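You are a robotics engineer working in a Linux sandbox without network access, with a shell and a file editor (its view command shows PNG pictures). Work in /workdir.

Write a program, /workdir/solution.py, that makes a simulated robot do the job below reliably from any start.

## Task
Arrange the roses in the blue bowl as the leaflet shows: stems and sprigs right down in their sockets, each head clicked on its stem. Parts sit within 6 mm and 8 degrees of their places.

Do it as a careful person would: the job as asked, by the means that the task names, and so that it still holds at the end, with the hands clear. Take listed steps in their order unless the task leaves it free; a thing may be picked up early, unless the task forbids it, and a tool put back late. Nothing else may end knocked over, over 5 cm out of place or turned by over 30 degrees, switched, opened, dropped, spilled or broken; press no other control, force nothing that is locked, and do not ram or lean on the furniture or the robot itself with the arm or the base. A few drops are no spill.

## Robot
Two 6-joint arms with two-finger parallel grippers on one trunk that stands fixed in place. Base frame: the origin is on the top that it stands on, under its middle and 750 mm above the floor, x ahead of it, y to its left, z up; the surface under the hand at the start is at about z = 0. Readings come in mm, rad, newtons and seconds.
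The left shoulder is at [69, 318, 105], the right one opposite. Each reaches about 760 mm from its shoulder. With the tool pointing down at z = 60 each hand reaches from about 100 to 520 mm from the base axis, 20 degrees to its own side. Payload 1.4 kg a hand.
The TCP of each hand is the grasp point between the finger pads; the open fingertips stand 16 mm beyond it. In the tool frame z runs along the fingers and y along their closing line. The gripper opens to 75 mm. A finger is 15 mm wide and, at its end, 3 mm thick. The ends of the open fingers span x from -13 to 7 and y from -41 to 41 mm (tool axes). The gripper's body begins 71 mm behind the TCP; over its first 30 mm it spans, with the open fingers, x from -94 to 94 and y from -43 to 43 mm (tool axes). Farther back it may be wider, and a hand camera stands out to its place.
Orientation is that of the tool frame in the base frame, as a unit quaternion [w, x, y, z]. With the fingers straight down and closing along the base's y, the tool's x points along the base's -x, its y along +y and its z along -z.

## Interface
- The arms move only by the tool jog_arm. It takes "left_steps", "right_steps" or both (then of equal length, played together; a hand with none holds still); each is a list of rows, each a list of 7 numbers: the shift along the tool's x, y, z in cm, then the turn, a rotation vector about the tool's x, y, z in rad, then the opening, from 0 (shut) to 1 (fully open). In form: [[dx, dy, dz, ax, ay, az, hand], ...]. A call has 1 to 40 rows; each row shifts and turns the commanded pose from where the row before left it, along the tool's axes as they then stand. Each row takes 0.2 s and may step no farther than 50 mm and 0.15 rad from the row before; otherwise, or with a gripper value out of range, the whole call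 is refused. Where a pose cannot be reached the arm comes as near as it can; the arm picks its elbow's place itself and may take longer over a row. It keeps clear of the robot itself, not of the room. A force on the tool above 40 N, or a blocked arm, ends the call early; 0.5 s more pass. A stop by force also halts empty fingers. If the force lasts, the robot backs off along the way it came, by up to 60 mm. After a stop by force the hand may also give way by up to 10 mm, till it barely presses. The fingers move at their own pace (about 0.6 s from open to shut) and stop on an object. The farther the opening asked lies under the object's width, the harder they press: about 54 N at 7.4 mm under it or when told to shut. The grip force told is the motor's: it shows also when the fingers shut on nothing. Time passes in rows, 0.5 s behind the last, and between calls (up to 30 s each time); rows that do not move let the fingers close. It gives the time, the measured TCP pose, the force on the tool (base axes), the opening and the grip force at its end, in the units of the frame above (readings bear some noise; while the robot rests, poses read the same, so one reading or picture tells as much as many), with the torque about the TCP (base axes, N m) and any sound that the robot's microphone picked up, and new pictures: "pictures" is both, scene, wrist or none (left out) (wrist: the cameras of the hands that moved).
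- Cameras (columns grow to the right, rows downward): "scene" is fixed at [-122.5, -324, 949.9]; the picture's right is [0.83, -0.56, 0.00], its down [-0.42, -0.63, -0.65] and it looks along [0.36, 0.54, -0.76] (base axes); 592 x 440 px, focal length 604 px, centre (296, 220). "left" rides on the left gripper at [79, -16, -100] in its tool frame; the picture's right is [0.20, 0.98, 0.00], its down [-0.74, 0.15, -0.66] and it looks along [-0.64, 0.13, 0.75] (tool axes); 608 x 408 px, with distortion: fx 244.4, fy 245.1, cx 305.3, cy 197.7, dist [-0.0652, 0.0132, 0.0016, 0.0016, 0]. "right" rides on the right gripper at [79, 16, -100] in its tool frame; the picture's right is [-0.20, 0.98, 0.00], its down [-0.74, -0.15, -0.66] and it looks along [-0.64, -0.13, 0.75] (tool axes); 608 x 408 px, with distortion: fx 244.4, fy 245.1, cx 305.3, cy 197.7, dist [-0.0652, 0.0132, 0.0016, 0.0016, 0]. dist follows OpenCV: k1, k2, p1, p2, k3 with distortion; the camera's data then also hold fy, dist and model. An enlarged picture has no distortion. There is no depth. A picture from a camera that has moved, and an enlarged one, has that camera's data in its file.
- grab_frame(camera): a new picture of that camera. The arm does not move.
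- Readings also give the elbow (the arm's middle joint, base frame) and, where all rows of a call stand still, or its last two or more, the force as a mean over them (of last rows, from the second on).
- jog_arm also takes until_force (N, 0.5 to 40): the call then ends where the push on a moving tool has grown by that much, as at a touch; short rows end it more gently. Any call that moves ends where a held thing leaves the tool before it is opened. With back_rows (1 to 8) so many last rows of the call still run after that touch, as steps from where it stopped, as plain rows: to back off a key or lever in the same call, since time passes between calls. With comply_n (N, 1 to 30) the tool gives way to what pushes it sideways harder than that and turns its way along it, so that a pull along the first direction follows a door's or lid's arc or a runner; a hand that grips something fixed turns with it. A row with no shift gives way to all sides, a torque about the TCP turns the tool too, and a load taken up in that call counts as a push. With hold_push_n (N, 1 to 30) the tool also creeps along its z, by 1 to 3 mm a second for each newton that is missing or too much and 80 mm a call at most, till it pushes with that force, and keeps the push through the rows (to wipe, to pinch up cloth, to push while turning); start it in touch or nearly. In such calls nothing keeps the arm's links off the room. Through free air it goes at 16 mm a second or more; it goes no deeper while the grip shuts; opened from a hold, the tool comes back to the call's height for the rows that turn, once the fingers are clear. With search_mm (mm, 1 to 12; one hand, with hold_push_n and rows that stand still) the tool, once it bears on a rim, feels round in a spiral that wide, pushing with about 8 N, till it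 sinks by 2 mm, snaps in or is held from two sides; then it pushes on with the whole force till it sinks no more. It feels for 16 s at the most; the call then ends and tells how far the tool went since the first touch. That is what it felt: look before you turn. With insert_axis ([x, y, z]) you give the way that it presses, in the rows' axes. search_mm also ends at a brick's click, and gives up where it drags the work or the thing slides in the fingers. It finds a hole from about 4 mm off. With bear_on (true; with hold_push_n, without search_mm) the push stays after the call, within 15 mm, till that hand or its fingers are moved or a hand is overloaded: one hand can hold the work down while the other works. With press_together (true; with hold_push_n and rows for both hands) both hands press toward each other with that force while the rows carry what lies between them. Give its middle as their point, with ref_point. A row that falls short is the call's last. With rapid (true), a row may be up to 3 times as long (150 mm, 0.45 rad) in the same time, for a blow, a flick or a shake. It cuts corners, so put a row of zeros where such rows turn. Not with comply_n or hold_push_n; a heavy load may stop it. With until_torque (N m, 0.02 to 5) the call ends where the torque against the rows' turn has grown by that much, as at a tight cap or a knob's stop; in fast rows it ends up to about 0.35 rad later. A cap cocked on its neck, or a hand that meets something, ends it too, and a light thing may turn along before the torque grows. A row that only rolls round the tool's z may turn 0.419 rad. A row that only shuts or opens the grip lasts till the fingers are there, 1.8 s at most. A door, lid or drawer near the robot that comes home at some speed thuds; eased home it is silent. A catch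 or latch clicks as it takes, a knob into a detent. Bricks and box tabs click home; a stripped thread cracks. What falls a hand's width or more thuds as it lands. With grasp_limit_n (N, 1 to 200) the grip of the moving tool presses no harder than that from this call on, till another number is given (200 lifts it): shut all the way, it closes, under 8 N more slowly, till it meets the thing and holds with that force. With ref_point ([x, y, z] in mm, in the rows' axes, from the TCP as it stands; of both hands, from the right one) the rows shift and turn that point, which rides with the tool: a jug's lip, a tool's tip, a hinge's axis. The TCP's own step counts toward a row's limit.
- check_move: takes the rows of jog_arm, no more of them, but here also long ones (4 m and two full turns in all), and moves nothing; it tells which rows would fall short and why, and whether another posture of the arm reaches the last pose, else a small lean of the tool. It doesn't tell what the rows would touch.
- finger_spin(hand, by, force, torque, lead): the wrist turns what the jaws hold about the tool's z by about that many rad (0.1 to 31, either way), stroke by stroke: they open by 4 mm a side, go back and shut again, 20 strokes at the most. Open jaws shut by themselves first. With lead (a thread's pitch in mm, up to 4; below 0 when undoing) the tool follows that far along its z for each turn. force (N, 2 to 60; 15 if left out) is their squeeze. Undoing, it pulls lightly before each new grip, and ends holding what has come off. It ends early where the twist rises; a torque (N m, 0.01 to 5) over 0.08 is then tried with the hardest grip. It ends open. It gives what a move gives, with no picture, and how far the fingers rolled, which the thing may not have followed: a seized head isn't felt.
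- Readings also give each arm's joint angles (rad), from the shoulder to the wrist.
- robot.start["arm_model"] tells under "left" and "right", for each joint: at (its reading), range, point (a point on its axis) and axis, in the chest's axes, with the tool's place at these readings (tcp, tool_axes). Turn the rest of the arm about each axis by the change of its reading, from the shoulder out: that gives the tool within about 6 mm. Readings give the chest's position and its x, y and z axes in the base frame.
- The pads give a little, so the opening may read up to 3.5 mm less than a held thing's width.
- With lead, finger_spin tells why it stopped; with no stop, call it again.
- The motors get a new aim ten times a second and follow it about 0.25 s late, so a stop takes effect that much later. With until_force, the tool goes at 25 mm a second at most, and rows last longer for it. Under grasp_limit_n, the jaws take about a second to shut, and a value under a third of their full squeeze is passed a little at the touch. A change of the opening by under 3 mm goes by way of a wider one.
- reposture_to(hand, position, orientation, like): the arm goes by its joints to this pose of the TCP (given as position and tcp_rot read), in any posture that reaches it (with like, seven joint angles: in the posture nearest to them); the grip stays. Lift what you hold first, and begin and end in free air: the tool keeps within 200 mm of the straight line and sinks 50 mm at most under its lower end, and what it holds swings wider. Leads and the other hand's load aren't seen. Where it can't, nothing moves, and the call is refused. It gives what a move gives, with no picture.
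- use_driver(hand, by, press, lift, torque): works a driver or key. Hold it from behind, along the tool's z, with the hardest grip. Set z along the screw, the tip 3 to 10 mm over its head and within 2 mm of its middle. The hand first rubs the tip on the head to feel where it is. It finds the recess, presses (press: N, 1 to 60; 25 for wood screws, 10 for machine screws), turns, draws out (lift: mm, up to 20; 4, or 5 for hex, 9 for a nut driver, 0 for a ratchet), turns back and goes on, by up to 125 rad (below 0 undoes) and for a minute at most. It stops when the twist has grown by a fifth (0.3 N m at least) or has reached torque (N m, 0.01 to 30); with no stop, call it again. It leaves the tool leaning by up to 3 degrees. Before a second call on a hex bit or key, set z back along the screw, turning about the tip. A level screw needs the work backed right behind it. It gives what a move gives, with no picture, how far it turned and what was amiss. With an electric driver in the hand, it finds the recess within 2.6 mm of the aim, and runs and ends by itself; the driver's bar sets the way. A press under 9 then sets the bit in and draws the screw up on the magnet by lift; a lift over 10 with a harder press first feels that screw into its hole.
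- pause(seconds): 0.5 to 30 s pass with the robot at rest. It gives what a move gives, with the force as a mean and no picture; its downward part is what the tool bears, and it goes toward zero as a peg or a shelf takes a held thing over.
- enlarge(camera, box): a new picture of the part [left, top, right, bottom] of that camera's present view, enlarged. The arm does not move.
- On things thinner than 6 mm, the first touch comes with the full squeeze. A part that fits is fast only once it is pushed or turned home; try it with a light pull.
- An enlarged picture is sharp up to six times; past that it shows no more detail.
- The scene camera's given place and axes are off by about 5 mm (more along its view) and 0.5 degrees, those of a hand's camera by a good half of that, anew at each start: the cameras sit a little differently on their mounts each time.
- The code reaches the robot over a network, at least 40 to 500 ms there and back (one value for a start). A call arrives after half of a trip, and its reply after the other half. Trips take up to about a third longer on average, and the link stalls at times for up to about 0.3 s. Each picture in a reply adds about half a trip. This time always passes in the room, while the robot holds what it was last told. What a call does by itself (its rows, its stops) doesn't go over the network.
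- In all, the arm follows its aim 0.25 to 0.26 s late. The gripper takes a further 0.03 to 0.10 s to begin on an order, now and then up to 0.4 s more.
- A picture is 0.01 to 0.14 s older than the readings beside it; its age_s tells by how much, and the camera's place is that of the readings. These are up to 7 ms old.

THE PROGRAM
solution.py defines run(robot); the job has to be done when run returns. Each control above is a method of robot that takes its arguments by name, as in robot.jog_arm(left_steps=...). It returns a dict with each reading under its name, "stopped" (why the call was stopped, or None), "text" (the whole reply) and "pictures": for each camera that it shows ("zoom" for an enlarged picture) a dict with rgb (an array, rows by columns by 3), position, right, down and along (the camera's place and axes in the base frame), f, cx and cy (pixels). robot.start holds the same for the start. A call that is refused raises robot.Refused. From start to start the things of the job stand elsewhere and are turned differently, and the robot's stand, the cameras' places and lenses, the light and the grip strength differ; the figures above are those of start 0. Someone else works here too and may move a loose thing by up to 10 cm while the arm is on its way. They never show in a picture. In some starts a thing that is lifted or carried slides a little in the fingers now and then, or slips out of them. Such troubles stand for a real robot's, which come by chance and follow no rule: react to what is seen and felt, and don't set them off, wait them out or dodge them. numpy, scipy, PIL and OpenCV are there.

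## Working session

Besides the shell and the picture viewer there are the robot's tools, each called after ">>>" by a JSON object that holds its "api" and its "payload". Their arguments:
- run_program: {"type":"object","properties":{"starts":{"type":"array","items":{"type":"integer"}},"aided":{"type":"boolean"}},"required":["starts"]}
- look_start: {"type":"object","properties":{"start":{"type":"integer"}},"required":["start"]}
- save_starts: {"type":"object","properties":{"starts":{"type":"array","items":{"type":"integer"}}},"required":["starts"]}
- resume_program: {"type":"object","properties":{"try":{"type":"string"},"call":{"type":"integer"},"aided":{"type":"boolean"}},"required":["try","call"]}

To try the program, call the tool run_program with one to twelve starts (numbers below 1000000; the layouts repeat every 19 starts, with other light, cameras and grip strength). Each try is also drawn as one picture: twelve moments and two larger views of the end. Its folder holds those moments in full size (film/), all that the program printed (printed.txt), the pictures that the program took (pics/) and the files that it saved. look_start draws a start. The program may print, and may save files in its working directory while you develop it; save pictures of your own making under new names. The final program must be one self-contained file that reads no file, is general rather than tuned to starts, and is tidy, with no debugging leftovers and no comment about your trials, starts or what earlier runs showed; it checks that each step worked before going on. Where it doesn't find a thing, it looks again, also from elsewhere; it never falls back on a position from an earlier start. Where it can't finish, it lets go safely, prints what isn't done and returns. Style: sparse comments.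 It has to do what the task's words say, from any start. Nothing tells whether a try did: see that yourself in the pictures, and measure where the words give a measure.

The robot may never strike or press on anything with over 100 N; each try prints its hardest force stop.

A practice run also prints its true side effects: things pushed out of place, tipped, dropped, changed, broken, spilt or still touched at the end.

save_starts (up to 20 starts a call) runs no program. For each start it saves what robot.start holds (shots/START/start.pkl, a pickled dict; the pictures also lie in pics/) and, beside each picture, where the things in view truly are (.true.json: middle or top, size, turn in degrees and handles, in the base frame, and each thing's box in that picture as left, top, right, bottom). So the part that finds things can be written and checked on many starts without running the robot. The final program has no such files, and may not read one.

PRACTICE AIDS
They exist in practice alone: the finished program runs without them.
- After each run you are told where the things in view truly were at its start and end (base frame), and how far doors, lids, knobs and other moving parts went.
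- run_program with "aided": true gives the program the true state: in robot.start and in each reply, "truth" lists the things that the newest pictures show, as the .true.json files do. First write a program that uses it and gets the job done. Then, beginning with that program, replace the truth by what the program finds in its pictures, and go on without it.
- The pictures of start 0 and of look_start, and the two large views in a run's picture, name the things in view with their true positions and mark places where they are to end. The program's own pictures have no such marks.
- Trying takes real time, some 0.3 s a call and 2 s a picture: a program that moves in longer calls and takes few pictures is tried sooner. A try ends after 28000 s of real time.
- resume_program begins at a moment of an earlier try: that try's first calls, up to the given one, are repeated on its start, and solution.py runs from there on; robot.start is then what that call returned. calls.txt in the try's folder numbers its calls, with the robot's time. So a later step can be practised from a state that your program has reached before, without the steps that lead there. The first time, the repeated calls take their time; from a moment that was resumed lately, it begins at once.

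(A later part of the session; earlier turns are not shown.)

```bash
cd /workdir && cat src/d_plan.py; cat tools/stub.py; cat harness.py sol_dev.py
```

```text
# ---------------------------------------------------------------- parts and room to move

class Kind(namedtuple('Kind', 'name length radius grip width depth retreat shape')):
    """radius: of its green shaft; grip: where along it the fingers like to hold it, and its width there; depth: how far
    it slides onto its seat; retreat: how far the hand then draws back; shape: capsules (from, to, radius)."""

    def girth(self, s):
        return self.width if s > self.grip - 18 else 2 * self.radius


STEM = Kind('stem', 122, 3, 95, 6, 28.6, 52, ((3, 119, 3),))
SPRIG = Kind('sprig', 120, 2.25, 106, 32, 28.6, 52, ((2, 95, 2.5), (104, 104, 16)))
RED = Kind('red head', 44, 5.5, 28, 49, 9, 38, ((5, 12, 6), (27, 27, 24)))
WHITE = RED._replace(name='white head')
HEADS = (RED, WHITE)
FOLDED, PARKED = vec(-.45, .25, 1.2, 0, 0), vec(0, -.15, 1.1, 0, 0)
LEVERS = vec(450, 450, 350, 240, 170, 110)
MAST = np.array([capsule(vec(0, 0, 10), vec(0, 0, 60), 52), capsule(vec(0, 0, 90), vec(-190, 0, 630), 38)])


class Part:
    def __init__(self, kind, line, doubt=.06):
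        self.kind, self.line, self.doubt = kind, line, doubt  # doubt: of its axis, in rad

    @property
    def upright(self):
        return self.line.axis[2] > .75

    @property
    def spot(self):
        return self.line.at(self.kind.grip)

    @property
    def bottom(self):
        return min(self.line.at(s)[2] - r for a, b, r in self.kind.shape for s in (a, b))

    def capsules(self):
        return np.array([capsule(self.line.at(a), self.line.at(b), r) for a, b, r in self.kind.shape])

    def moved(self, T):
        return Part(self.kind, self.line.moved(T), self.doubt)


class Room:
    """What an arm must keep clear of. Outside the surveyed box there may be low things, and the leaflet stands behind it."""

    def __init__(self, capsules, box, floor=BOARD_Z):
        self.capsules, self.guard, self.box, self.floor = np.concatenate([MAST, *capsules]), MAST, box, floor

    def add_arm(self, arm, q=None, opening=None):
        """The robot guards itself by the poses that it reads, so these count as well as the true ones."""
        self.capsules = np.r_[self.capsules, widened(arm.body(q, opening), 8)]
        self.guard = np.r_[self.guard, widened(arm.body(q, opening, False), 5)]

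    def gaps(self, centres):
        x, y, z = np.moveaxis(centres, -1, 0)
        (_, right), (far, left) = self.box
        beside = np.maximum(np.minimum(y - right, left - y), z - 110)
        behind = far + .42 * z - x
        return np.minimum.reduce([capsule_gaps(centres, self.capsules).min(-1), z - self.floor, beside, behind])

    def clearance(self, arm, q, opening, held=None):
        """The least gap for each set of joint angles; all but the fingers and the held part need 6 mm more."""
        frames, read, shape = arm.frames(q), arm.links(q), arm.shape(opening)
        groups = [(i, c, 6 * (k > 0)) for k, (i, c) in enumerate(shape[:4])]
        if held:
            groups.append((5, moved_capsules(arm.tool, held.capsules()), 0))
        elbow = shape[4][1][:, 3:6]
        gaps = [capsule_gaps(apply(read[1], elbow)[:, 0], self.guard).min(-1) - 48]
        for link, capsules, spare in groups:
            centres, radii = beads(capsules)
            guard = np.r_[self.guard, widened(shape[5][1], 6)]
            gap = np.minimum(self.gaps(apply(frames[link], centres)), capsule_gaps(apply(read[link], centres), guard).min(-1))
            if link == 5:
                gap = np.minimum(gap, capsule_gaps(apply(inverse(read[1]) @ read[5], centres), shape[4][1])[..., 0])
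            gaps.append((gap - radii - spare).min(1))
        return np.min(gaps, axis=0)

    def rate(self, arm, poses, shifts, opening, held=None):
        """How good each tool pose is, together with its shifted copies: above 0 is feasible."""
        q = np.array([arm.joints_for(frame(p=shift) @ poses) for shift in shifts])
        score = np.minimum(arm.margin(q).min(0) * 100 - 4, 20)
        for joints in q:
            alive = score > 0
            if alive.any():
                score[alive] = np.minimum(score[alive], self.clearance(arm, joints[alive], opening, held))
        return score

    def route(self, arm, goal, random):
        """Way points in joint angles from the arm's place to the goal, or None. Two trees grow toward each other."""
        opening, ends = max(arm.width, arm.opening), np.array([arm.q, goal])
        gaps, margin = self.clearance(arm, ends, opening, arm.held), min(arm.margin(ends).min() - .01, .1)
        if not gaps[1] > 0:
            LOG('route ends', arm.name, gaps, goal)  #dev
            return None

        def advance(a, b, spare):
            n = int(norm((b - a) * LEVERS) / 14) + 1
            path = a + np.arange(1, n + 1)[:, None] / n * (b - a)
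            wanted = np.minimum(spare, (gaps - 2.5 + norm((path[:, None] - ends) * LEVERS, axis=2) * spare / 250).min(1))
            for k in range(0, n, 12):
                free = (self.clearance(arm, path[k:k + 12], opening, arm.held) >= wanted[k:k + 12]) & (arm.margin(path[k:k + 12]) > margin)
                if not free.all():
                    return (path[k + free.argmin() - 2] if k + free.argmin() > 1 else None), False
            return b, True

        def grow(tree, target, spare):
            way = min(tree, key=lambda w: norm((w[-1] - target) * LEVERS))
            q, arrived = advance(way[-1], target, spare)
            if q is not None:
                tree.append(way + [q])
            return q, arrived

        trees, lift = ([[ends[0]]], [[ends[1]]]), vec(0, -1, 0, 0, 0, 0)
        for k in range(600):
            spare, side = (18 if k < 300 else 8), k % 2
            target = ends[side] + lift * .12 * (k // 2)
            if k > 9:
                near = trees[side][random.integers(len(trees[side]))][-1]
                target = near + (random.normal(0, 1, 6) + lift * .7) * random.uniform(20, 130) / LEVERS
            target = np.clip(target, arm.limits[:, 0] + margin + .01, arm.limits[:, 1] - margin - .01)
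            q, _ = grow(trees[side], target, spare)
            if q is not None and grow(trees[1 - side], q, spare)[1]:
                way, short = trees[0][-1] + trees[1][-1][-2::-1], []
                while len(way) > 1:
                    way = way[next((i for i in range(len(way) - 1, 1, -1) if advance(way[0], way[i], spare)[1]), 1):]
                    short.append(way[0])
                LOG('route', arm.name, gaps, k, len(short)) if k > 9 else 0  #dev
                return short
        LOG('no route', arm.name, gaps, ends)  #dev
        return None


def hand_poses(line, s, tilt, count=24):
    """Tool poses all round a part, with the TCP at s and the fingers tilted from the way to its foot."""
    e = heading(np.arange(count) * 2 * np.pi / count)[:, :2] @ normals(line.axis)
    x = e * np.cos(tilt) - line.axis * np.sin(tilt)
    z = -e * np.sin(tilt) - line.axis * np.cos(tilt)
    return frame(np.stack([x, np.cross(z, x), z], -1), line.at(s))


def holding(held, line):
    """Tool poses all round a line that lay the held line on it."""
    turns = rot(np.outer(np.arange(36) * 10 * DEG, line.axis)) @ np.c_[(*normals(line.axis), line.axis)]
    return frame(turns, line.foot) @ inverse(frame(np.c_[(*normals(held.axis), held.axis)], held.foot))


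def aimed_poses(arm, eyes, target, wide):
    """Tool poses, many for each place of the camera, that show the target beside or, unless wide, between the fingers."""
    sight, lens = unit(target - eyes), inverse(arm.true_mount())
    down = unit(across(UP, sight))
    spots = [vec(x, -.35, 1) for x in (-.25, 0, .25)]
    if not wide:
        spots += [vec(x, -.4, 1) for x in (-.6, .6)] + [apply(lens, z * UP) for z in (20, 0, -20)]
    turns = np.array([rot(UP * roll) @ rot(turn_onto(spot, UP)) for roll in (-1.5, -1, -.6, -.2, .2, .6, 1, 1.5) for spot in spots])
    R = np.stack([np.cross(down, sight), down, sight], -1)
    return frame(R[:, None] @ turns, eyes[:, None]) @ lens


def viewpoint(arm, target, room, quality, wide=False):
    """The joint angles from which the arm's camera has the best view of the target, and how good that is."""
    a, e, d = (g.ravel() for g in np.meshgrid(np.arange(0, 360, 10) * DEG, vec(-12, -3, 6, 15, 25, 37, 50, 62, 75) * DEG, [170, 230, 290, 350]))
    eyes = target + (heading(a) * np.cos(e)[:, None] + np.outer(np.sin(e), UP)) * d[:, None]
    eyes = eyes[(room.gaps(eyes) > 35) & (norm(eyes - arm.pivots[1], axis=1) < 580)]
    worth = quality(eyes)
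    order = np.argsort(-worth)
    best = (-np.inf, None)
    for k in range(0, len(order), 24):
        batch = order[k:k + 24]
        if worth[batch[0]] <= best[0] + .1:
            break
        q = arm.joints_for(aimed_poses(arm, eyes[batch], target, wide))
        score = worth[batch, None] + np.minimum(arm.margin(q) - .25, 0) - .04 * abs(q - arm.q).sum(-1)
        score = np.where(arm.margin(q) > .06, score, -np.inf)
        rows, columns = np.indices(score.shape)[0, :, :6].ravel(), np.argsort(-score, axis=1)[:, :6].ravel()
        alive = score[rows, columns] > best[0]
        q, score = q[rows, columns][alive], score[rows, columns][alive]
        if len(q):
            folded = np.c_[q[:, :1], np.tile(FOLDED, (len(q), 1))]
            gap = np.min([room.clearance(arm, q + u * (folded - q), 75) + 80 * u for u in (0, .12, .3, .6)], axis=0)
            score = np.where(gap > 14, score + np.minimum(gap - 35, 0) / 40, -np.inf)
            if score.max() > best[0]:
                best = score.max(), q[score.argmax()]
    return best


def openness(eyes, points, blockers, greens):
    """For each eye, the share of the points that it sees, less a part for those with something green behind them."""
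    count = len(eyes)
    eyes, points = (x.reshape(-1, 3) for x in np.broadcast_arrays(eyes[:, None], points))
    seen = ~screened(points, eyes, blockers).any(1)
    muddled = screened(points, 2 * points - eyes, greens).any(1)
    return (seen * (1 - .5 * muddled)).reshape(count, -1).mean(1)
import sys,os,shutil; sys.path.insert(0,'/workdir'); DRY=os.environ.get('DRY','/tmp/dry'); shutil.rmtree(DRY,True); os.makedirs(DRY); os.chdir(DRY)
import pickle,json,runpy,numpy as np,main as M,harness as H
from main import *
class Stub:
    class Refused(Exception): pass
    def __init__(s,n):
        s.start=pickle.load(open(f'/workdir/shots/{n}/start.pkl','rb')); s.start['truth']=json.load(open(f'/workdir/shots/{n}/pics/000_scene.true.json'))['things']
        s.a={h:M.Arm(s,h) for h in('left','right')}; s.T={h:a.fk(a.q) for h,a in s.a.items()}; s.r=dict(s.start); s.r['text']='clock: 0'; s.r['heard']='snap'; s.w={}
    def jog_arm(s,**k):
        for h,a in s.a.items():
            for row in k.get(h+'_steps',[]):
                row=np.array(row); assert M.norm(row[:3])<=5 and M.norm(row[3:6])<=.15,row; s.T[h]=s.T[h]@M.frame(M.rot(row[3:6]),row[:3]*10); s.r[h+'_gripper_width']=row[6]*75 if row[6] else s.w[h]; s.r['clock']+=.2
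            q=np.zeros(7); q[a.JOINTS]=a.ik(s.T[h])*a.sign+a.SQUARE; s.r[h+'_joint angles']=q; s.r[h+'_position']=s.T[h][:3,3]
        s.r['clock']+=.7
        return dict(s.r)
    def check_move(s,**k): return {'text':'every row is in reach'}
    def enlarge(s,camera,box): return {'pictures':{'zoom':s.start['pictures'][camera]}}
st=Stub(int(sys.argv[1]))
def fix(self,view,rough=0):
    if view.arm: view.arm.fixes.append(0)
    return True
Job.fix=fix
def marks(v,l): 
    side=unit(np.cross(l.axis,v.eye-l.foot)); return [(0,side,0,.2),(50,side,0,.2)]
M.sight_foot=lambda v,p,r:marks(v,p.line); M.sight_stem=marks; M.sight_loose=lambda v,p:p.line; M.peg_first=lambda *a:False; M.SAVE=lambda *a:0
Job.check=lambda j,a,slot:M.LOG('seated',slot[0].name,slot[1]); Job.audit=lambda *a:None
T=st.start['truth']; stm=[t['centre'] for t in T if t['name']=='rose stem']; B=vec(min(x[0] for x in stm)+75,stm[0][1]-155,0)
def fb(self):
    if self.bowl is None: self.bowl=frame(p=B); self.box=self.middle[:2] + [[-400, -230], [200, 210]]
Job.find_bowl=fb
LYING=eval(sys.argv[2]) if len(sys.argv)>2 else {}
class FS:
    def __init__(s,*a): pass
    def rods(s,n):
        out=[]
        for t in T:
            k={'rose stem':STEM,'green sprig':SPRIG,'red rose head':RED,'white rose head':WHITE}.get(t['name'])
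            if k: out.append(Part(k,Line(vec(*t['centre'])-UP*k.length/2,UP)))
        for i,(f,a) in LYING.items(): out[i].line=Line(B+f,unit(vec(*a)))
        return out
    def heads(s,*a): return []
M.Survey=FS
g=Job.grasp
def gr(self,plan): st.w[plan.arm.name]=plan.width; return g(self,plan)
Job.grasp=gr
runpy.run_path('/workdir/solution.py')['run'](st)
"""development wrapper: logging, saved views, truth"""
import main, pickle, time, traceback, json, cv2, os
from main import *
np.set_printoptions(precision=2,suppress=True,linewidth=200)
S=type('S',(),{})(); S.n=0; S.clock=0; S.views=[]
def LOG(*a):
    print('[%d %.0fs cpu%.0f]'%(S.n,S.clock,time.process_time()),*['%.2f'%x if isinstance(x,(float,np.floating)) else x for x in a],file=S.f,flush=True)
def SAVE(job,view,tag):
    k=len(S.views); name='%03d_%s_%s'%(k,tag,view.arm.name[0] if view.arm else 's')
    S.views.append(dict(name=name,view=view,call=S.n,bowl=job.bowl,held=[a.held and a.held.moved(a.pose) for a in job.arms],placed={(k[0].name,k[1]):Part(p.kind,p.line) for k,p in job.placed.items()},loose=[Part(p.kind,p.line) for p in job.loose],tools=[a.pose for a in job.arms]))
    cv2.imwrite('v/'+name+'.png',view.rgb[...,::-1]); flush(2)
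def flush(keep=0):
    with open('views.pkl','ab') as f:
        for d in S.views[:len(S.views)-keep]:
            if 'view' in d and (keep==0 or 'wide' not in d['name'] or len(S.views)-int(d['name'][:3])>24):
                v=d.pop('view'); d.update(f=v.f,centre=v.centre,pose=v.pose,screens=v.screens,bodies=v.bodies,gains=v.gains); pickle.dump(d,f)
def HEARD(r):
    return [l for l in r['text'].split('\n') if l.split(':')[0] not in S.keys and 'allow' not in l and 'mean' not in l]
def STOCK(job):
    LOG('stock',len(job.loose),'; '.join('%s %s%s'%(p.kind.name[:3],np.round(p.line.foot).astype(int),'' if p.upright else p.line.axis) for p in job.loose))
main.LOG,main.SAVE,main.HEARD,main.STOCK=LOG,SAVE,HEARD,STOCK
class Spy:
    def __init__(s,r): s.r=r; s.start=r.start; s.Refused=r.Refused
    def __getattr__(s,name):
        def call(**k):
            S.n+=1; r=getattr(s.r,name)(**k); S.clock=r.get('clock',S.clock)
            if name=='jog_arm' and (r['stopped'] or [h for h in HEARD(r) if h not in ('heard: snap','heard')]): LOG('  reply',r['stopped'],HEARD(r))
            return r
        return call
def wrap(robot,fn):
    os.makedirs('v',exist_ok=True); S.f=open('out.txt','w'); S.truth=robot.start.get('truth'); S.keys=set(robot.start)
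    try: fn(Spy(robot))
    except Exception: LOG(traceback.format_exc()); print(traceback.format_exc()[-300:])
    finally: flush()
def draw(job,extra,name):
    im=np.full((700,1300,3),255,np.uint8)
    sets=[(job.room(job.arms[0],mate=False).capsules,(0,140,0)),(MAST,(90,90,90))]+[(a.body(),c) for a,c in zip(job.arms,((255,0,0),(0,0,255)))]+[(e,(255,0,255)) for e in extra]
    for caps,col in sets:
        ov=im.copy()
        for c in caps:
            for f in (lambda p:(int(400-p[1]*.7),int(560-p[0]*.7)),lambda p:(int(1000-p[1]*.6),int(600-p[2]*.6))):
                cv2.line(ov,f(c[:3]),f(c[3:6]),col,max(1,int(c[6]*1.3)))
        im=cv2.addWeighted(im,.55,ov,.45,0)
    cv2.imwrite(name,im)
_travel=Job.travel
def travel(self,arm,goal,*a):
    try: ok=_travel(self,arm,goal,*a)
    except Trouble: draw(self,[arm.body(goal)],'fail%d.png'%S.n); raise
    if not ok: draw(self,[arm.body(goal)],'fail%d.png'%S.n)
    return ok
Job.travel=travel
_advance=Job.advance
def advance(self,*a):
    r=self.robot; self.robot=None
    for x in self.arms: x.robot=None
    pickle.dump(self,open('job%03d.pkl'%S.n,'wb')); self.robot=r
    for x in self.arms: x.robot=r
    return _advance(self,*a)
Job.advance=advance
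import sys
sys.path.insert(0,'/workdir')
import harness, main
def run(robot):
    harness.wrap(robot, main.run)
```

```bash
cd /workdir && cat src/c_view.py
```

```text
# ---------------------------------------------------------------- pictures

def picture_pose(picture):
    R = Rotation.from_matrix(np.c_[picture['right'], picture['down'], picture['along']]).as_matrix()
    return frame(R, picture['position'])


class View:
    """An undistorted picture with its camera's true pose, and maps of the colours that matter."""

    def __init__(self, picture, pose, gains=1.):
        self.rgb, self.f, self.pose, self.gains = picture['rgb'], picture['f'], pose, gains
        self.centre = vec(picture['cx'], picture['cy']) - .5
        self.size = vec(*self.rgb.shape[1::-1])
        self.screens, self.bodies, self.arm = MAST, MAST, None

    @property
    def eye(self):
        return self.pose[:3, 3]

    def pixel(self, points, pose=None):
        pose = self.pose if pose is None else pose
        c = (points - pose[:3, 3]) @ pose[:3, :3]
        return self.f * c[..., :2] / np.maximum(c[..., 2:], 1) + self.centre

    def scale(self, points):
        return self.f / np.maximum((points - self.eye) @ self.pose[:3, 2], 1)

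    def ray(self, pixels):
        xy = (pixels - self.centre) / self.f
        return unit(xy @ self.pose[:3, :2].T + self.pose[:3, 2])

    def on_level(self, pixels, z):
        d = self.ray(pixels)
        return self.eye + d * ((z - self.eye[2]) / d[..., 2])[..., None]

    def contains(self, pixels, border=2):
        return np.all((pixels > border) & (pixels < self.size - 1 - border), axis=-1)

    def sees(self, points):
        return self.contains(self.pixel(points)) & ~screened(points, self.eye, self.screens).any(1)

    def open_range(self, screens):
        """For each pixel, how far one sees before one of the screens comes."""
        u, v = np.meshgrid(*(np.arange(2.5, n + 2.5, 6) for n in self.size))
        reach = hits(self.eye, self.ray(np.c_[u.ravel(), v.ravel()]), screens).min(1).reshape(u.shape)
        return np.float32(reach).repeat(6, 0).repeat(6, 1)

    def sample(self, image, pixels):
        return map_coordinates(image, [pixels[..., 1], pixels[..., 0]], order=1, mode='nearest')

    @cached_property
    def planes(self):
        r, g, b = cv2.split(cv2.GaussianBlur(self.rgb.astype(np.float32), (0, 0), .6) * np.float32(self.gains))
        return r, g, b, r + g + b + 30

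    @cached_property
    def red(self):
        r, g, b, total = self.planes
        return np.clip((r - np.maximum(g, b)) / total * 4 - .3, 0, 1)

    @cached_property
    def green(self):
        r, g, b, total = self.planes
        return np.clip((g - np.maximum(r, b)) / total * 7, 0, 1)

    @cached_property
    def blue(self):
        r, g, b, total = self.planes
        return np.clip((b - r) / total * 5 - .2, 0, 1)

    @cached_property
    def white(self):
        r, g, b, total = self.planes
        return np.minimum(np.minimum(r, g), b) / 160

    @cached_property
    def light(self):
        return np.log(self.planes[3])

    @cached_property
    def crimson(self):
        r, g, b, total = self.planes
        return np.clip((r - np.maximum(g, b)) / total * 8 - 1.7, 0, 1)

    @cached_property
    def wood(self):
        r, g, b, total = self.planes
        return np.clip(np.minimum(r - g, g - b) / total * 30 - .3, 0, 1)

    @cached_property
    def stalk(self):
        valley = cv2.morphologyEx(self.light, cv2.MORPH_BLACKHAT, np.ones((19, 19), np.uint8))
        return np.clip(cv2.dilate(np.minimum(self.green, valley), np.ones((3, 3), np.uint8)) * 3 - .2, 0, 1)

    @cached_property
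    def bloom(self):
        r, g, b, total = (cv2.GaussianBlur(plane, (0, 0), 1.5) for plane in self.planes)
        return np.clip(np.minimum((g - np.maximum(r, b)) / total / .012, self.grain / .1 - .5), 0, 1)

    @cached_property
    def grain(self):
        return cv2.GaussianBlur(abs(self.light - cv2.GaussianBlur(self.light, (0, 0), 2)), (0, 0), 2)

    @cached_property
    def pale(self):
        r, g, b, total = (cv2.GaussianBlur(plane, (0, 0), 1) for plane in self.planes)
        cool, leafy = (b - r) / total, (2 * g - r - b) / total
        tests = [(.02 - cool) / .012, (cool + .075) / .025, (.05 - abs(leafy)) / .02, self.grain / .03 - .3]
        return np.clip(np.min(tests, axis=0), 0, 1)

    def edges(self, points, outward, tangents, maps, reach, least=.12):
        """Looks along each outline point's normal, reach mm either way, for the fall of its colour map."""
        at = self.pixel(points)
        n = unit((self.pixel(points + .1 * tangents) - at)[:, ::-1] * [1, -1])
        n *= np.sign(dot(n, self.pixel(points + .1 * outward) - at))[:, None]
        span = max(reach * np.median(self.scale(points)), 2)
        step = max(.5, span / 20)
        offsets = np.arange(-span - 3 * step, span + 3.1 * step, step)
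        probes = at[:, None] + offsets[:, None] * n[:, None]
        profile = np.zeros(probes.shape[:2])
        for name in set(maps):
            profile[maps == name] = self.sample(getattr(self, name), probes[maps == name])
        blur = max(.8, span / 8) / step
        fall = -2.5 * blur * gaussian_filter1d(profile, blur, axis=1, order=1, mode='nearest')
        k = np.argmax((fall * np.exp(-.5 * (offsets / span) ** 2))[:, 1:-1], 1) + 1
        a, b, c = (fall[np.arange(len(k)), k + j] for j in (-1, 0, 1))
        d = offsets[k] + step * np.clip((a - c) / (2 * np.minimum(a - 2 * b + c, -1e-9)), -1, 1)
        good = (b > least) & (abs(d) < span) & self.contains(at, span / 2 + 2)
        return at + n * d[:, None], n, good * np.clip(b / .4, 0, 1)


# ---------------------------------------------------------------- the bowl

Socket = namedtuple('Socket', 'colour line radius bore')
BOARD_Z, RIM_Z, RIM_OUT, RIM_IN = 8., 78.6, 62., 57.8
BOWL_MIDDLE = vec(0, 0, 85)


def bowl_sockets():
    """The sockets in the bowl's own frame; each line starts at the mouth and points out of it."""
    rings = (('red', 16.2, 96.8, 12, 6.08, 3.85, 0), ('white', 42., 93.8, 30, 6.45, 4.1, 60), ('green', 44.9, 93.8, 30, 5.15, 3.1, 0))
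    return [Socket(colour, Line(out * spread + z * UP, out * np.sin(lean * DEG) + UP * np.cos(lean * DEG)), radius, bore)
            for colour, spread, z, lean, radius, bore, first in rings for out in heading((first + vec(0, 120, 240)) * DEG)]


SOCKETS = bowl_sockets()
TUBES = np.array([capsule(s.line.at(-2), s.line.at(-40), s.radius + .7) for s in SOCKETS])


def bowl_outline(eye):
    """The visible edges of the bowl, in its own frame: points, outward normals, tangents and colour maps."""
    pieces = []

    def add(points, outward, tangents, colour, keep, tube=-1):
        n = len(points)
        pieces.append([np.broadcast_to(x, (n, 3))[keep] for x in (points, outward, tangents)]
                      + [np.full(n, x)[keep] for x in (colour, tube)])

    def over_rim(points):
        sight = unit(eye - points)
        return norm((points + sight * ((RIM_Z - points[:, 2:]) / sight[:, 2:]))[:, :2], axis=1)

    out = heading(np.arange(0, 360, 4) * DEG)
    along = np.cross(UP, out)
    sight = unit(eye - out * RIM_OUT - RIM_Z * UP)
    add(out * RIM_OUT + RIM_Z * UP, out, along, 'blue', dot(sight, out) < .45 * abs(sight[:, 2]))
    add(out * RIM_IN + RIM_Z * UP, -out, along, 'blue', (dot(sight, out) > 0) & (sight[:, 2] > .1))
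    foot = out * 45.7 + 11.4 * UP
    add(foot, out, along, 'blue', (over_rim(foot) > RIM_OUT + 6) & (dot(eye - foot, out) > 0))
    ring = heading(np.arange(16) * np.pi / 8)[:, :2]
    for i, (colour, line, radius, bore) in enumerate(SOCKETS):
        out = ring @ normals(line.axis)
        along, sight = np.cross(line.axis, out), unit(eye - line.foot)
        top = sight @ line.axis
        add(line.foot + out * radius, out, along, colour, (out @ sight < 0) & (top > -.05), i)
        add(line.foot + out * bore, -out, along, 'light', (out @ sight > 0) & (top > .4), i)
        toward = across(eye - line.foot, line.axis)
        k = min(radius / norm(toward), 1)
        for sign in (1, -1):
            side = sign * np.cross(line.axis, unit(toward)) * np.sqrt(1 - k * k) + unit(toward) * k
            points = line.at(-np.linspace(2, 23, 8)) + side * radius
            add(points, side, line.axis, colour, ((points[:, 2] > RIM_Z) | (over_rim(points) < RIM_IN - 1)) & (top < .95), i)
    points, outward, tangents, maps, tube = (np.concatenate(x) for x in zip(*pieces))
    keep = ~(screened(points, eye, TUBES) & (tube[:, None] != np.arange(9))).any(1)
    return points[keep], outward[keep], tangents[keep], maps[keep]


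def placed_outline(view, bowl):
    points, outward, tangents, maps = bowl_outline(apply(inverse(bowl), view.eye))
    return apply(bowl, points), outward @ bowl[:3, :3].T, tangents @ bowl[:3, :3].T, maps


def match_bowl(view, bowl, reach):
    """The picture shift that lays the bowl's outline best on its colours, and its score."""
    points, outward, _, maps = placed_outline(view, bowl)
    scale = view.scale(apply(bowl, BOWL_MIDDLE))
    shrink = min(1, .8 / scale)
    n = int(reach * scale * shrink) + 1
    score = np.zeros((2 * n + 1, 2 * n + 1), np.float32)
    for name, weight in (('red', 1), ('green', 1), ('blue', 1), ('white', .7)):
        image = np.pad(cv2.resize(getattr(view, name), None, fx=shrink, fy=shrink, interpolation=cv2.INTER_AREA), 2 * n, 'edge')
        image = cv2.GaussianBlur(image, (0, 0), .8)
        for sign in (1, -1):
            at = (view.pixel((points - 2 * sign * outward)[maps == name]) + .5) * shrink + n
            for x, y in np.clip(at, 0, vec(*image.shape[::-1]) - 2 * n - 1).astype(int):
                score += sign * weight * image[y:y + 2 * n + 1, x:x + 2 * n + 1]
    return score.max(), (vec(*np.unravel_index(score.argmax(), score.shape)[::-1]) - n) / shrink


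def swing_to_bowl(view, bowl, reach):
    """Turns a roughly known camera till the bowl lies where the picture shows it."""
    middle, start, tries = apply(bowl, BOWL_MIDDLE), view.pose, []
    sight = unit(middle - view.eye)
    for roll in (-.09, -.045, 0, .045, .09):
        for nearer in (-12, 0, 12):
            view.pose = screw(sight * nearer, sight * roll, start[:3, 3]) @ start
            tries.append((*match_bowl(view, bowl, reach), view.pose))
    _, shift, view.pose = max(tries, key=lambda t: t[0])
    at = view.pixel(middle)
    view.pose = screw(0, turn_onto(view.ray(at + shift), view.ray(at)), view.eye) @ view.pose


def blue_spots(view):
    """Places on the table that may be the bowl's middle, the bluest first."""
    x, y = np.meshgrid(np.arange(100, 620, 4.), np.arange(-450, 500, 4.))
    grid = np.stack([x, y, np.full(x.shape, 65.)], -1)
    pixels = view.pixel(grid)
    blue = (view.sample(view.blue, pixels) > .6) * view.contains(pixels).astype(np.float32)
    score = cv2.GaussianBlur(blue, (0, 0), 11)
    peaks = (score == maximum_filter(score, 15)) & (score > .04)
    return grid[peaks][np.argsort(-score[peaks])[:4]] + 20 * UP


def place_bowl(view, spot):
    """The upright pose near a spot in which the bowl best matches the view."""
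    bowl = frame(p=spot * [1, 1, 0])
    for reach, turns in ((36, range(0, 120, 12)), (6, range(-8, 9, 2))):
        tries = [bowl @ frame(rot(UP * turn * DEG)) for turn in turns]
        (_, shift), bowl = max(((match_bowl(view, b, reach), b) for b in tries), key=lambda t: t[0][0])
        middle = apply(bowl, BOWL_MIDDLE)
        bowl = screw(view.on_level(view.pixel(middle) + shift, middle[2]) - middle) @ bowl
    return bowl


def register(view, bowl, reaches=(2.5, 1.5, 1), spread=(3, 1.5)):
    """Moves the view's pose till the bowl's edges fit. Gives its covariance about the bowl's middle, or None."""
    middle, start = apply(bowl, BOWL_MIDDLE), view.pose
    prior = np.diag(np.repeat([spread[0], spread[1] * DEG], 3) ** -2.)
    x = np.zeros(6)
    for reach in reaches:
        outline = placed_outline(view, bowl)
        seen = view.sees(outline[0])
        if seen.sum() < 40:
            view.pose = start
            return None
        points, outward, tangents, maps = (a[seen] for a in outline)
        found, n, strength = view.edges(points, outward, tangents, maps, reach)
        scale = view.scale(points)
        for _ in range(3):
            r = np.array([dot(view.pixel(points, screw(y[:3], y[3:], middle) @ start) - found, n) / scale
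                          for y in x + np.r_[np.zeros((1, 6)), 1e-4 * np.eye(6)]])
            J, r = (r[1:] - r[0]).T / 1e-4, r[0]
            w = strength / (1 + (r / (reach / 4)) ** 2) / .6 ** 2
            information = J.T @ (J * w[:, None]) + prior
            x = x - np.linalg.solve(information, J.T @ (w * r) + prior @ x)
        view.pose = screw(x[:3], x[3:], middle) @ start
    fits = (strength > 0) & (abs(r) < np.maximum(.35, .8 / scale))
    if fits.mean() < .5 or fits.sum() < 40:
        view.pose = start
        return None
    return np.linalg.inv(information - .99 * prior)


def white_balance(view, bowl):
    """Gains that make the white sockets white."""
    lines = [s.line.moved(bowl) for s in SOCKETS if s.colour == 'white']
    pixels = view.pixel(np.concatenate([line.at(-np.arange(11.)) + 6 * unit(across(view.eye - line.foot, line.axis)) for line in lines]))
    colours = np.stack([view.sample(plane, pixels) for plane in view.planes[:3]], 1) / view.gains + 1
    return np.clip(1 / np.median(colours / colours.mean(1, keepdims=True), axis=0), .92, 1.08)


# ---------------------------------------------------------------- rods

def trace_rod(view, line, radius, span, reach, colour='green', swing=None):
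    """Finds a rod near the line, between two distances along it.

    Gives a mark (distance along, side direction, offset that way, error) for each end of the stretch seen, or none.
    """
    s = np.linspace(*span, 25)
    points = line.at(s)
    side = unit(np.cross(line.axis, view.eye - line.foot))
    seen = view.sees(points)
    if seen.sum() < 6:
        return []
    s, points = s[seen], points[seen]
    step = .25
    offsets = np.arange(-reach - radius - 2, reach + radius + 2.01, step)
    strip = view.sample(getattr(view, colour), view.pixel(points[:, None] + offsets[:, None] * side))
    blur = max(.35, .8 / np.median(view.scale(points))) / step
    slope = 2.5 * blur * gaussian_filter1d(strip, blur, axis=1, order=1, mode='nearest')
    k = int(round(radius / step))
    left, right = np.clip(slope[:, :-2 * k], -.2, .4), np.clip(-slope[:, 2 * k:], -.2, .4)
    ridge, middles = (left + right) / 2 + np.minimum(left, right) / 2, offsets[k:-k]
    u = (s - s.mean()) / (s[-1] - s[0])
    swing = min(2 * reach, (swing or .2) * (s[-1] - s[0]))
    swings = np.arange(-swing, swing + .01, 2 * step)
    index = np.arange(len(middles))[:, None, None] + np.rint(swings[:, None] * u / step).astype(int)
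    score = ridge[np.arange(len(s)), np.clip(index, 0, len(middles) - 1)].mean(2)
    liked = score * (1 - .3 * (middles[:, None] / reach) ** 2 - .15 * (swings / swing) ** 2)
    i, j = np.unravel_index(liked.argmax(), liked.shape)
    if score[i, j] < .15:
        return []
    middle = points + np.outer(middles[i] + swings[j] * u, side)
    signs, u2 = np.repeat([1., -1.], len(s)), np.tile(u, 2)
    outward = np.outer(signs, side)
    skin = np.tile(middle, (2, 1)) + outward * radius
    found, n, strength = view.edges(skin, outward, line.axis, np.full(len(skin), colour), .9)
    at = view.pixel(skin)
    r = dot(found - at, n) / dot(view.pixel(skin + side) - at, n)
    J, x = np.c_[np.ones(len(r)), u2, signs], np.zeros(3)
    for _ in range(4):
        w = strength / (1 + ((r - J @ x) / .2) ** 2)
        x = np.linalg.solve(J.T @ (J * w[:, None]) + np.diag([.1, .05, 1]), J.T @ (w * r))
    if min(w[signs > 0].sum(), w[signs < 0].sum()) < .15 * len(s):
        return []
    return [(s[e], side, middles[i] + x[0] + (swings[j] + x[1]) * u[e], .15) for e in (0, -1)]


def bend_line(line, marks, pivot, spread, tilt, slide):
    """The likeliest line, given marks (distance along, direction, offset, error) and its spreads at the pivot."""
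    u, v = normals(line.axis)
    rows, values = list(np.diag(1 / vec(spread, spread, tilt, tilt, slide))), [0] * 5
    for s, side, offset, error in marks:
        rows.append(np.r_[np.kron([1, s - pivot], [side @ u, side @ v]), side @ line.axis] / error)
        values.append(offset / error)
    a, b, c, d, e = np.linalg.lstsq(np.array(rows), np.array(values), rcond=None)[0]
    axis = unit(line.axis + c * u + d * v)
    return Line(line.at(pivot + e) + a * u + b * v - pivot * axis, axis)


def aligned(view, line, marks):
    """The line as this one view's marks would have it."""
    return bend_line(line, marks, np.mean([m[0] for m in marks]), 10, .1 if len(marks) > 1 else 1e-3, 1e-3)


def end_mark(view, line, seen, s, way, reach, radius, colour='green', width=1., error=.4):
    """A mark for the end at s of the rod that shows along the line 'seen'; radius is that of a flat end."""
    sight = unit(line.at(s) - view.eye)
    overhang = way * radius * abs(sight @ line.axis) / norm(np.cross(sight, line.axis))
    t = rod_end(view, seen, s + overhang, way, reach, colour, width)
    if t is None:
        return []
    direction = unit(across(line.axis, sight))
    return [(s, direction, (seen.at(t - overhang) - line.at(s)) @ direction, error)]


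def rod_end(view, line, s, way, reach, colour='green', width=1.):
    """Where, within reach of s, the rod ends in that way (+1 or -1) along the line; None if no end shows."""
    t = s + way * np.arange(-reach - 2, reach + 2.01, .25)
    side = unit(np.cross(line.axis, view.eye - line.foot))
    points = line.at(t)
    if view.sees(points[::4]).mean() < .6:
        return None
    profile = view.sample(getattr(view, colour), view.pixel(points[:, None] + np.outer([-width, 0, width], side))).mean(1)
    fall = -7.5 * gaussian_filter1d(profile, 3, order=1, mode='nearest') * view.contains(view.pixel(points))
    k = np.argmax(fall * (1 - .4 * ((t - s) / (reach + 2)) ** 2))
    return t[k] if fall[k] > .15 and abs(t[k] - s) <= reach else None
```

```bash
cd /workdir && cat src/e_find.py; cat tools/bench.py; cat tools/ed.py; cat tools/sum.py
```

```text
# ---------------------------------------------------------------- finding parts

BOARD = np.array([[-110, -190], [207, 175]])
PETALS = np.array([(12, 6), (17, 13), (26, 24), (33, 21), (38, 16), (43, 9)], float)
HEAD_COLOURS = {RED: 'crimson', WHITE: 'pale'}
RESTING = {STEM: 0., SPRIG: .13, RED: .53, WHITE: .53}  # the rise of a lying part's axis


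def best_line(score, line, pivot, spread, tilt):
    """The line near this one with the highest score(points at the pivot, axes), by a random search that narrows."""
    random = np.random.default_rng(0)
    middles, axes = line.at(pivot)[None], line.axis[None]
    for width in .65 ** np.arange(7):
        parents = random.integers(len(middles), size=300)
        middles = np.r_[middles, middles[parents] + random.normal(0, width, (300, 3)) * spread]
        axes = np.r_[axes, unit(axes[parents] + random.normal(0, width, (300, 3)) * tilt)]
        scores = score(middles, axes)
        keep = np.argsort(-scores)[:20]
        middles, axes = middles[keep], axes[keep]
    return scores.max(), Line(middles[0] - pivot * axes[0], axes[0])


def match_head(views, part, spread, tilt):
    """The line near the part's on which a head's outline and neck best match the views, with a score up to 1."""
    s, r = PETALS.T - [[part.kind.grip], [0]]
    sights = [unit(part.spot - view.eye) for view in views]
    rings = [heading(np.arange(20) * np.pi / 10)[:, :2] @ normals(sight) for sight in sights]
    seen = [view.sees(part.spot + 23 * ring) for view, ring in zip(views, rings)]

    def score(middles, axes):
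        total = np.zeros(len(axes))
        for view, sight, ring, shown in zip(views, sights, rings, seen):
            if shown.sum() > 4:
                out, image = ring[shown], getattr(view, HEAD_COLOURS[part.kind])
                a = (axes @ out.T)[..., None]
                k = np.argmax(s * a + r * np.sqrt(1 - a * a), -1)[..., None]
                rim = middles[:, None] + s[k] * axes[:, None] + r[k] * unit(out - a * axes[:, None])
                total += sum(-np.sign(d) * view.sample(image, view.pixel(rim + d * out)).sum(1) for d in (-4.5, -1.5, 1.5, 4.5)) / 2
                bare = np.clip((axes @ sight + .6) * 5, 0, 1) * shown.mean()
                total += 4 * bare * (view.sample(view.green, view.pixel(middles - (part.kind.grip - 6) * axes)) - .25)
        return total / max(np.sum(seen), 12) - .3 * abs(axes[:, 2] - RESTING[part.kind]) * (tilt > 0)

    return best_line(score, part.line, part.kind.grip, spread, tilt)


def on_board(points, margin):
    """Which points, counted from the bowl's middle, lie that far inside the board's edge."""
    return np.all((points[..., :2] > BOARD[0] + margin) & (points[..., :2] < BOARD[1] - margin), axis=-1)


class Survey:
    """Views that vote on what is at a point. Pixels that a known thing explains do not count."""

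    def __init__(self, views, solids, known, middle):
        self.views, self.middle = views, middle
        low, high = (20, middle[1] - 340, 2), (middle[0] + 220, middle[1] + 270, 140)
        self.ranges = [view.open_range(np.concatenate([view.screens, solids])) for view in views]
        self.grid = np.stack(np.meshgrid(*(np.arange(a, b, 3, np.float32) for a, b in zip(low, high)), indexing='ij'), -1)
        self.plane = self.grid[:, :, 0] * [1, 1, 0]
        self.explain(known)

    def explain(self, capsules):
        for view, reach in zip(self.views, self.ranges):
            reach[np.isfinite(view.open_range(widened(capsules, 4)))] = 0

    def poll(self, points, colour):
        flat = np.float32(points).reshape(-1, 3)
        votes, count = np.zeros((2, len(flat)), np.float32)
        for view, reach in zip(self.views, self.ranges):
            c = (flat - np.float32(view.eye)) @ np.float32(view.pose[:3, :3])
            u, v = np.rint(c[:, :2] * (view.f / np.maximum(c[:, 2:], 1)) + np.float32(view.centre)).astype(np.int32).T
            k = np.flatnonzero((u >= 0) & (v >= 0) & (u < view.size[0]) & (v < view.size[1]))
            k = k[np.einsum('ij,ij->i', c[k], c[k]) < reach[v[k], u[k]] ** 2]
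            votes[k] += getattr(view, colour)[v[k], u[k]]
            count[k] += 1
        return (votes / np.maximum(count + .3, 3)).reshape(points.shape[:-1])

    def blobs(self, votes, size, least):
        """The places on the plane where votes stand out in a patch, the strongest first."""
        blobs = cv2.GaussianBlur(votes, (0, 0), size) - .7 * cv2.GaussianBlur(votes, (0, 0), 2.5 * size)
        peaks = (blobs == maximum_filter(blobs, 4 * size - 1)) & (blobs > least)
        peaks &= self.plane[..., 0] < self.middle[0] + BOARD[1, 0] + 2
        return self.plane[peaks][np.argsort(-blobs[peaks])]

    def holders(self):
        """Capsules round the wooden tubes and rings on the board."""
        votes = self.poll(self.plane + 14 * UP, 'wood')
        spots = self.blobs(votes * (cv2.GaussianBlur(votes, (0, 0), 5) < .42), 2, .33)
        spots = spots[on_board(spots - self.middle, 5)]
        tall = self.poll(spots[:, None] + np.outer([15, 29], UP), 'wood').min(1) > .66
        return np.c_[spots, spots + np.outer(np.where(tall, 25, 8), UP), np.full(len(spots), 10)]

    def heads(self, kind, most):
        found = []
        for spot in self.blobs(self.poll(self.plane + 32 * UP, HEAD_COLOURS[kind]) ** 2, 4, .1)[:most + 2] + 32 * UP:
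            part = Part(kind, Line(spot - kind.grip * UP, UP))
            standing, line = match_head(self.views, part, vec(5, 5, 3), 0)
            lying, other = match_head(self.views, Part(kind, line), 4, 1.5)
            LOG('head', kind.name, spot, standing, line.foot, lying, other.axis)  #dev
            found.append((lying, other) if lying > standing + .05 and other.axis[2] < .75 else (standing, line))
        return [Part(kind, line) for score, line in sorted(found, key=lambda f: -f[0])[:most] if score > (.36 if kind is RED else .28)]

    def rods(self, most):
        """Stems and sprigs. Upright ones are sought first, then those that lie any way."""
        points, found = self.grid.reshape(-1, 3), []
        votes, steps = self.poll(points, 'stalk'), np.arange(-32, 33, 4.)
        alive = np.flatnonzero(votes > .3)
        for directions, least in ((UP[None], .36), (sphere(700)[:350], .5)):
            for _ in range(most + 4):
                seeds = points[alive[votes[alive] > least]]
                if len(found) == most or not len(seeds):
                    break
                seeds = seeds[::len(seeds) * len(directions) // 140000 + 1]
                index = (seeds[:, None, None] + directions[:, None] * steps[:, None] - points[0]) / 3
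                runs = map_coordinates(votes.reshape(self.grid.shape[:3]), np.moveaxis(index, -1, 0), order=0).mean(2)
                i, j = np.unravel_index(runs.argmax(), runs.shape)
                if runs[i, j] < least:
                    break
                line = Line(seeds[i], directions[j])
                score, part = self.rod_along(line)
                LOG('rod', runs[i, j], score, part.kind.name, part.line.foot, part.line.axis)  #dev
                twin = any(other.line.gap(part.line.at(vec(35, 85))).max() < 14 and norm(other.spot - part.spot) < 90 for other in found)
                borne = part.bottom < 35 or norm((part.line.at(60) - self.middle)[:2]) < 120
                if score > .4 and borne and not twin:
                    found.append(part)
                    self.explain(part.capsules())
                    votes[alive] = self.poll(points[alive], 'stalk')
                gone = capsule_gaps(points[alive], capsule(*line.at(vec(-70, 70)), 9)[None])[:, 0] < 0
                votes[alive[gone]], alive = 0, alive[~gone]
        return found

    def rod_along(self, line):
        """The stem or sprig that best matches the votes along a line, with a score up to 1."""
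        def votes(middles, axes):
            return self.poll(middles[:, None] + axes[:, None] * np.arange(-35, 36, 5.)[:, None], 'stalk').mean(1)

        _, line = best_line(votes, line, 0, 2, .08)
        feet = [(foot, way) for foot in np.arange(-130, 131, 2.) for way in (1, -1)]
        if line.axis[2] > .96:
            foot = line.at((73 - line.foot[2]) / line.axis[2]) - (73 - BOARD_Z) * UP
            line, feet = best_line(votes, Line(foot, UP), 65, vec(2, 2, 0), 0)[1], [(0, 1)]
        t = np.arange(-280, 281, 2.)
        ring = line.at(t)[:, None] + 10 * heading(np.arange(8) * np.pi / 4)[:, :2] @ normals(line.axis)
        core, skin, bloom = self.poll(line.at(t), 'stalk'), self.poll(ring, 'stalk').mean(1), self.poll(ring, 'bloom').mean(1)
        tries = []
        for foot, way in feet:
            def mean(values, a, b):
                return values[abs((t - foot) * way - (a + b) / 2) <= (b - a) / 2].mean()

            score = mean(core, 24, 84) - mean(skin, 30, 70) + .25 * (mean(core, 2, 20) - mean(core, -20, -4) - mean(core, 126, 142))
            score += min(0, line.at(vec(foot, foot + 120 * way))[:, 2].min() + 3) / 30
            bushy = mean(bloom, 96, 116) - mean(bloom, 30, 70)
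            found = Line(line.at(foot), way * line.axis)
            tries += [(score + .3 * mean(core, 102, 120) - .3 * bushy, Part(STEM, found)), (score + .1 + .5 * bushy, Part(SPRIG, found))]
        return max(tries, key=lambda t: t[0])


# ---------------------------------------------------------------- measuring parts

def sight_foot(view, part, reach):
    """Marks for the lower end of a held part."""
    line, radius = part.line, part.kind.radius
    if part.kind in HEADS:
        marks = trace_rod(view, line, radius, (1, 7), reach, swing=.2)
        marks = [(s, side, offset, .3) for s, side, offset, _ in marks]
    else:
        marks = trace_rod(view, line, radius, (5, 60), reach)
    return marks and marks + end_mark(view, line, aligned(view, line, marks), 0, -1, reach + 2, radius)


def sight_stem(view, line):
    """Marks for the upper end of a stem in its socket."""
    marks = trace_rod(view, line, STEM.radius, (78, 111), 7, swing=.1)
    return marks and marks + end_mark(view, line, aligned(view, line, marks), STEM.length, 1, 4, 0, width=.5)


def sight_loose(view, part):
    """A loose part's line, corrected by a close view, or None if it is not there."""
    line, kind = part.line, part.kind
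    if kind in HEADS:
        score, line = match_head([view], part, vec(5, 5, 0), 0)
        LOG('sight', score, line.foot - part.line.foot)  #dev
        return line if score > .2 and norm(line.foot - part.line.foot) < 14 else None
    marks = trace_rod(view, line, kind.radius, (30, 108 if kind is STEM else 80), 10, swing=.08 if part.upright else .25)
    if not marks:
        return None
    line = aligned(view, line, marks)
    LOG('sight', line.at(kind.grip) - part.spot)  #dev
    return Line(line.at(kind.grip) - kind.grip * part.line.axis, part.line.axis) if part.upright else line


def peg_first(view, line):
    """Whether the line of a stem starts at its thin peg instead of its foot; None if the view does not tell."""
    ends = [rod_end(view, line, s, way, 12, width=.5) for s, way in ((0, -1), (STEM.length, 1))]
    if None in ends:
        return None
    side = unit(np.cross(line.axis, view.eye - line.foot))
    widths = [view.sample(view.green, view.pixel(line.at(end + way * vec(*s))[:, None] + np.outer(np.arange(-4.5, 4.6, .25), side))).mean()
              for end, way in zip(ends, (1, -1)) for s in ((3, 4.5, 6), (13, 16, 19))]
    taper = widths[0] / (widths[1] + .01) - widths[2] / (widths[3] + .01)
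    LOG('peg', ends, widths, taper)  #dev
    return taper < 0 if abs(taper) > .12 else None
"""offline take_stock on saved first surveys: bench.py RUNDIR..."""
import sys; sys.path.insert(0,'/workdir/tools')
from lv import *
import json,time,glob,os
def first(run,nth=0):
    D=load(run); groups=[[]]
    for d in D.values():
        if 'wide' in d['name']:
            if groups[-1] and groups[-1][-1]['name'].endswith('_s') and not d['name'].endswith('_s'): groups.append([])
            groups[-1].append(d)
    g=groups[nth]; vs=[view(d) for d in g]
    j=Job.__new__(Job); j.bowl=g[-1]['bowl']; j.home=apply(j.bowl,BOWL_MIDDLE); j.loose=[]; j.holders=[]; j.misses=[]
    j.placed={({k.name:k for k in (STEM,SPRIG,RED,WHITE)}[a],b):p for (a,b),p in g[-1]['placed'].items()}
    j.screen(vs); return j,vs
def truth(run):
    n=int(run.split('start')[-1]); T=json.load(open('/workdir/shots/%d/pics/000_scene.true.json'%(n%19)))['things']
    T=[(dict(zip(('rose stem','green sprig','red rose head','white rose head'),(STEM,SPRIG,RED,WHITE))).get(t['name']),np.array(t['centre'])) for t in T if 'centre' in t]
    return [t for t in T if t[0]]
if __name__=='__main__':
    main.STOCK=lambda j:None
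    for run in sys.argv[1:]:
        run=os.path.basename(run); t=time.process_time(); j,vs=first(run); j.take_stock(vs); T=truth(run)
        F=[(p,p.line.at(p.kind.length/2)) for p in j.loose]
        off=np.median([min((c2-c for k,c in T if k is p.kind),key=norm) for p,c2 in F],axis=0); s=[]
        for p,c2 in F:
            m=[i for i,(k,c) in enumerate(T) if k is p.kind and norm(c2-off-c)<12]
            if m: T.pop(m[0])
            else: s.append('extra %s %s%s'%(p.kind.name,(c2-off).round(),p.line.axis))
            if m and not p.upright: s.append('(lying %s %s %s)'%(p.kind.name,p.line.foot.round(),p.line.axis))
        print(run,'%.0fs'%(time.process_time()-t),len(j.holders),s,['missing %s %s'%(k.name,c) for k,c in T],flush=True)
def sub(path, *pairs):
    path='/workdir/'+path
    s=open(path).read()
    for a,b in zip(pairs[::2],pairs[1::2]):
        if isinstance(a,tuple):
            assert s.count(a[0])==1,(path,a,s.count(a[0])); i=s.index(a[0]); j=s.index(a[1],i) if a[1] else len(s); s=s[:i]+b+s[j:]
        else:
            assert s.count(a)==1,(path,a,s.count(a)); s=s.replace(a,b)
    open(path,'w').write(s)
import sys,glob,re
for d in sorted(glob.glob('/workdir/runs/%s_*'%sys.argv[1]),key=lambda d:int(d.split('start')[-1])):
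    L=open(d+'/out.txt').read().split('\n')
    print(d.split('/')[-1],'seated',sum('seated' in l for l in L),'aligns',sum(' align' in l for l in L),'extra',sum(bool(re.search(r'sight [234] ',l)) for l in L),L[-2][:20])
    for l in L:
        if re.search(sys.argv[2] if len(sys.argv)>2 else 'TROUBLE|reply|Error|hand over',l): print('    ',l[:230])
```

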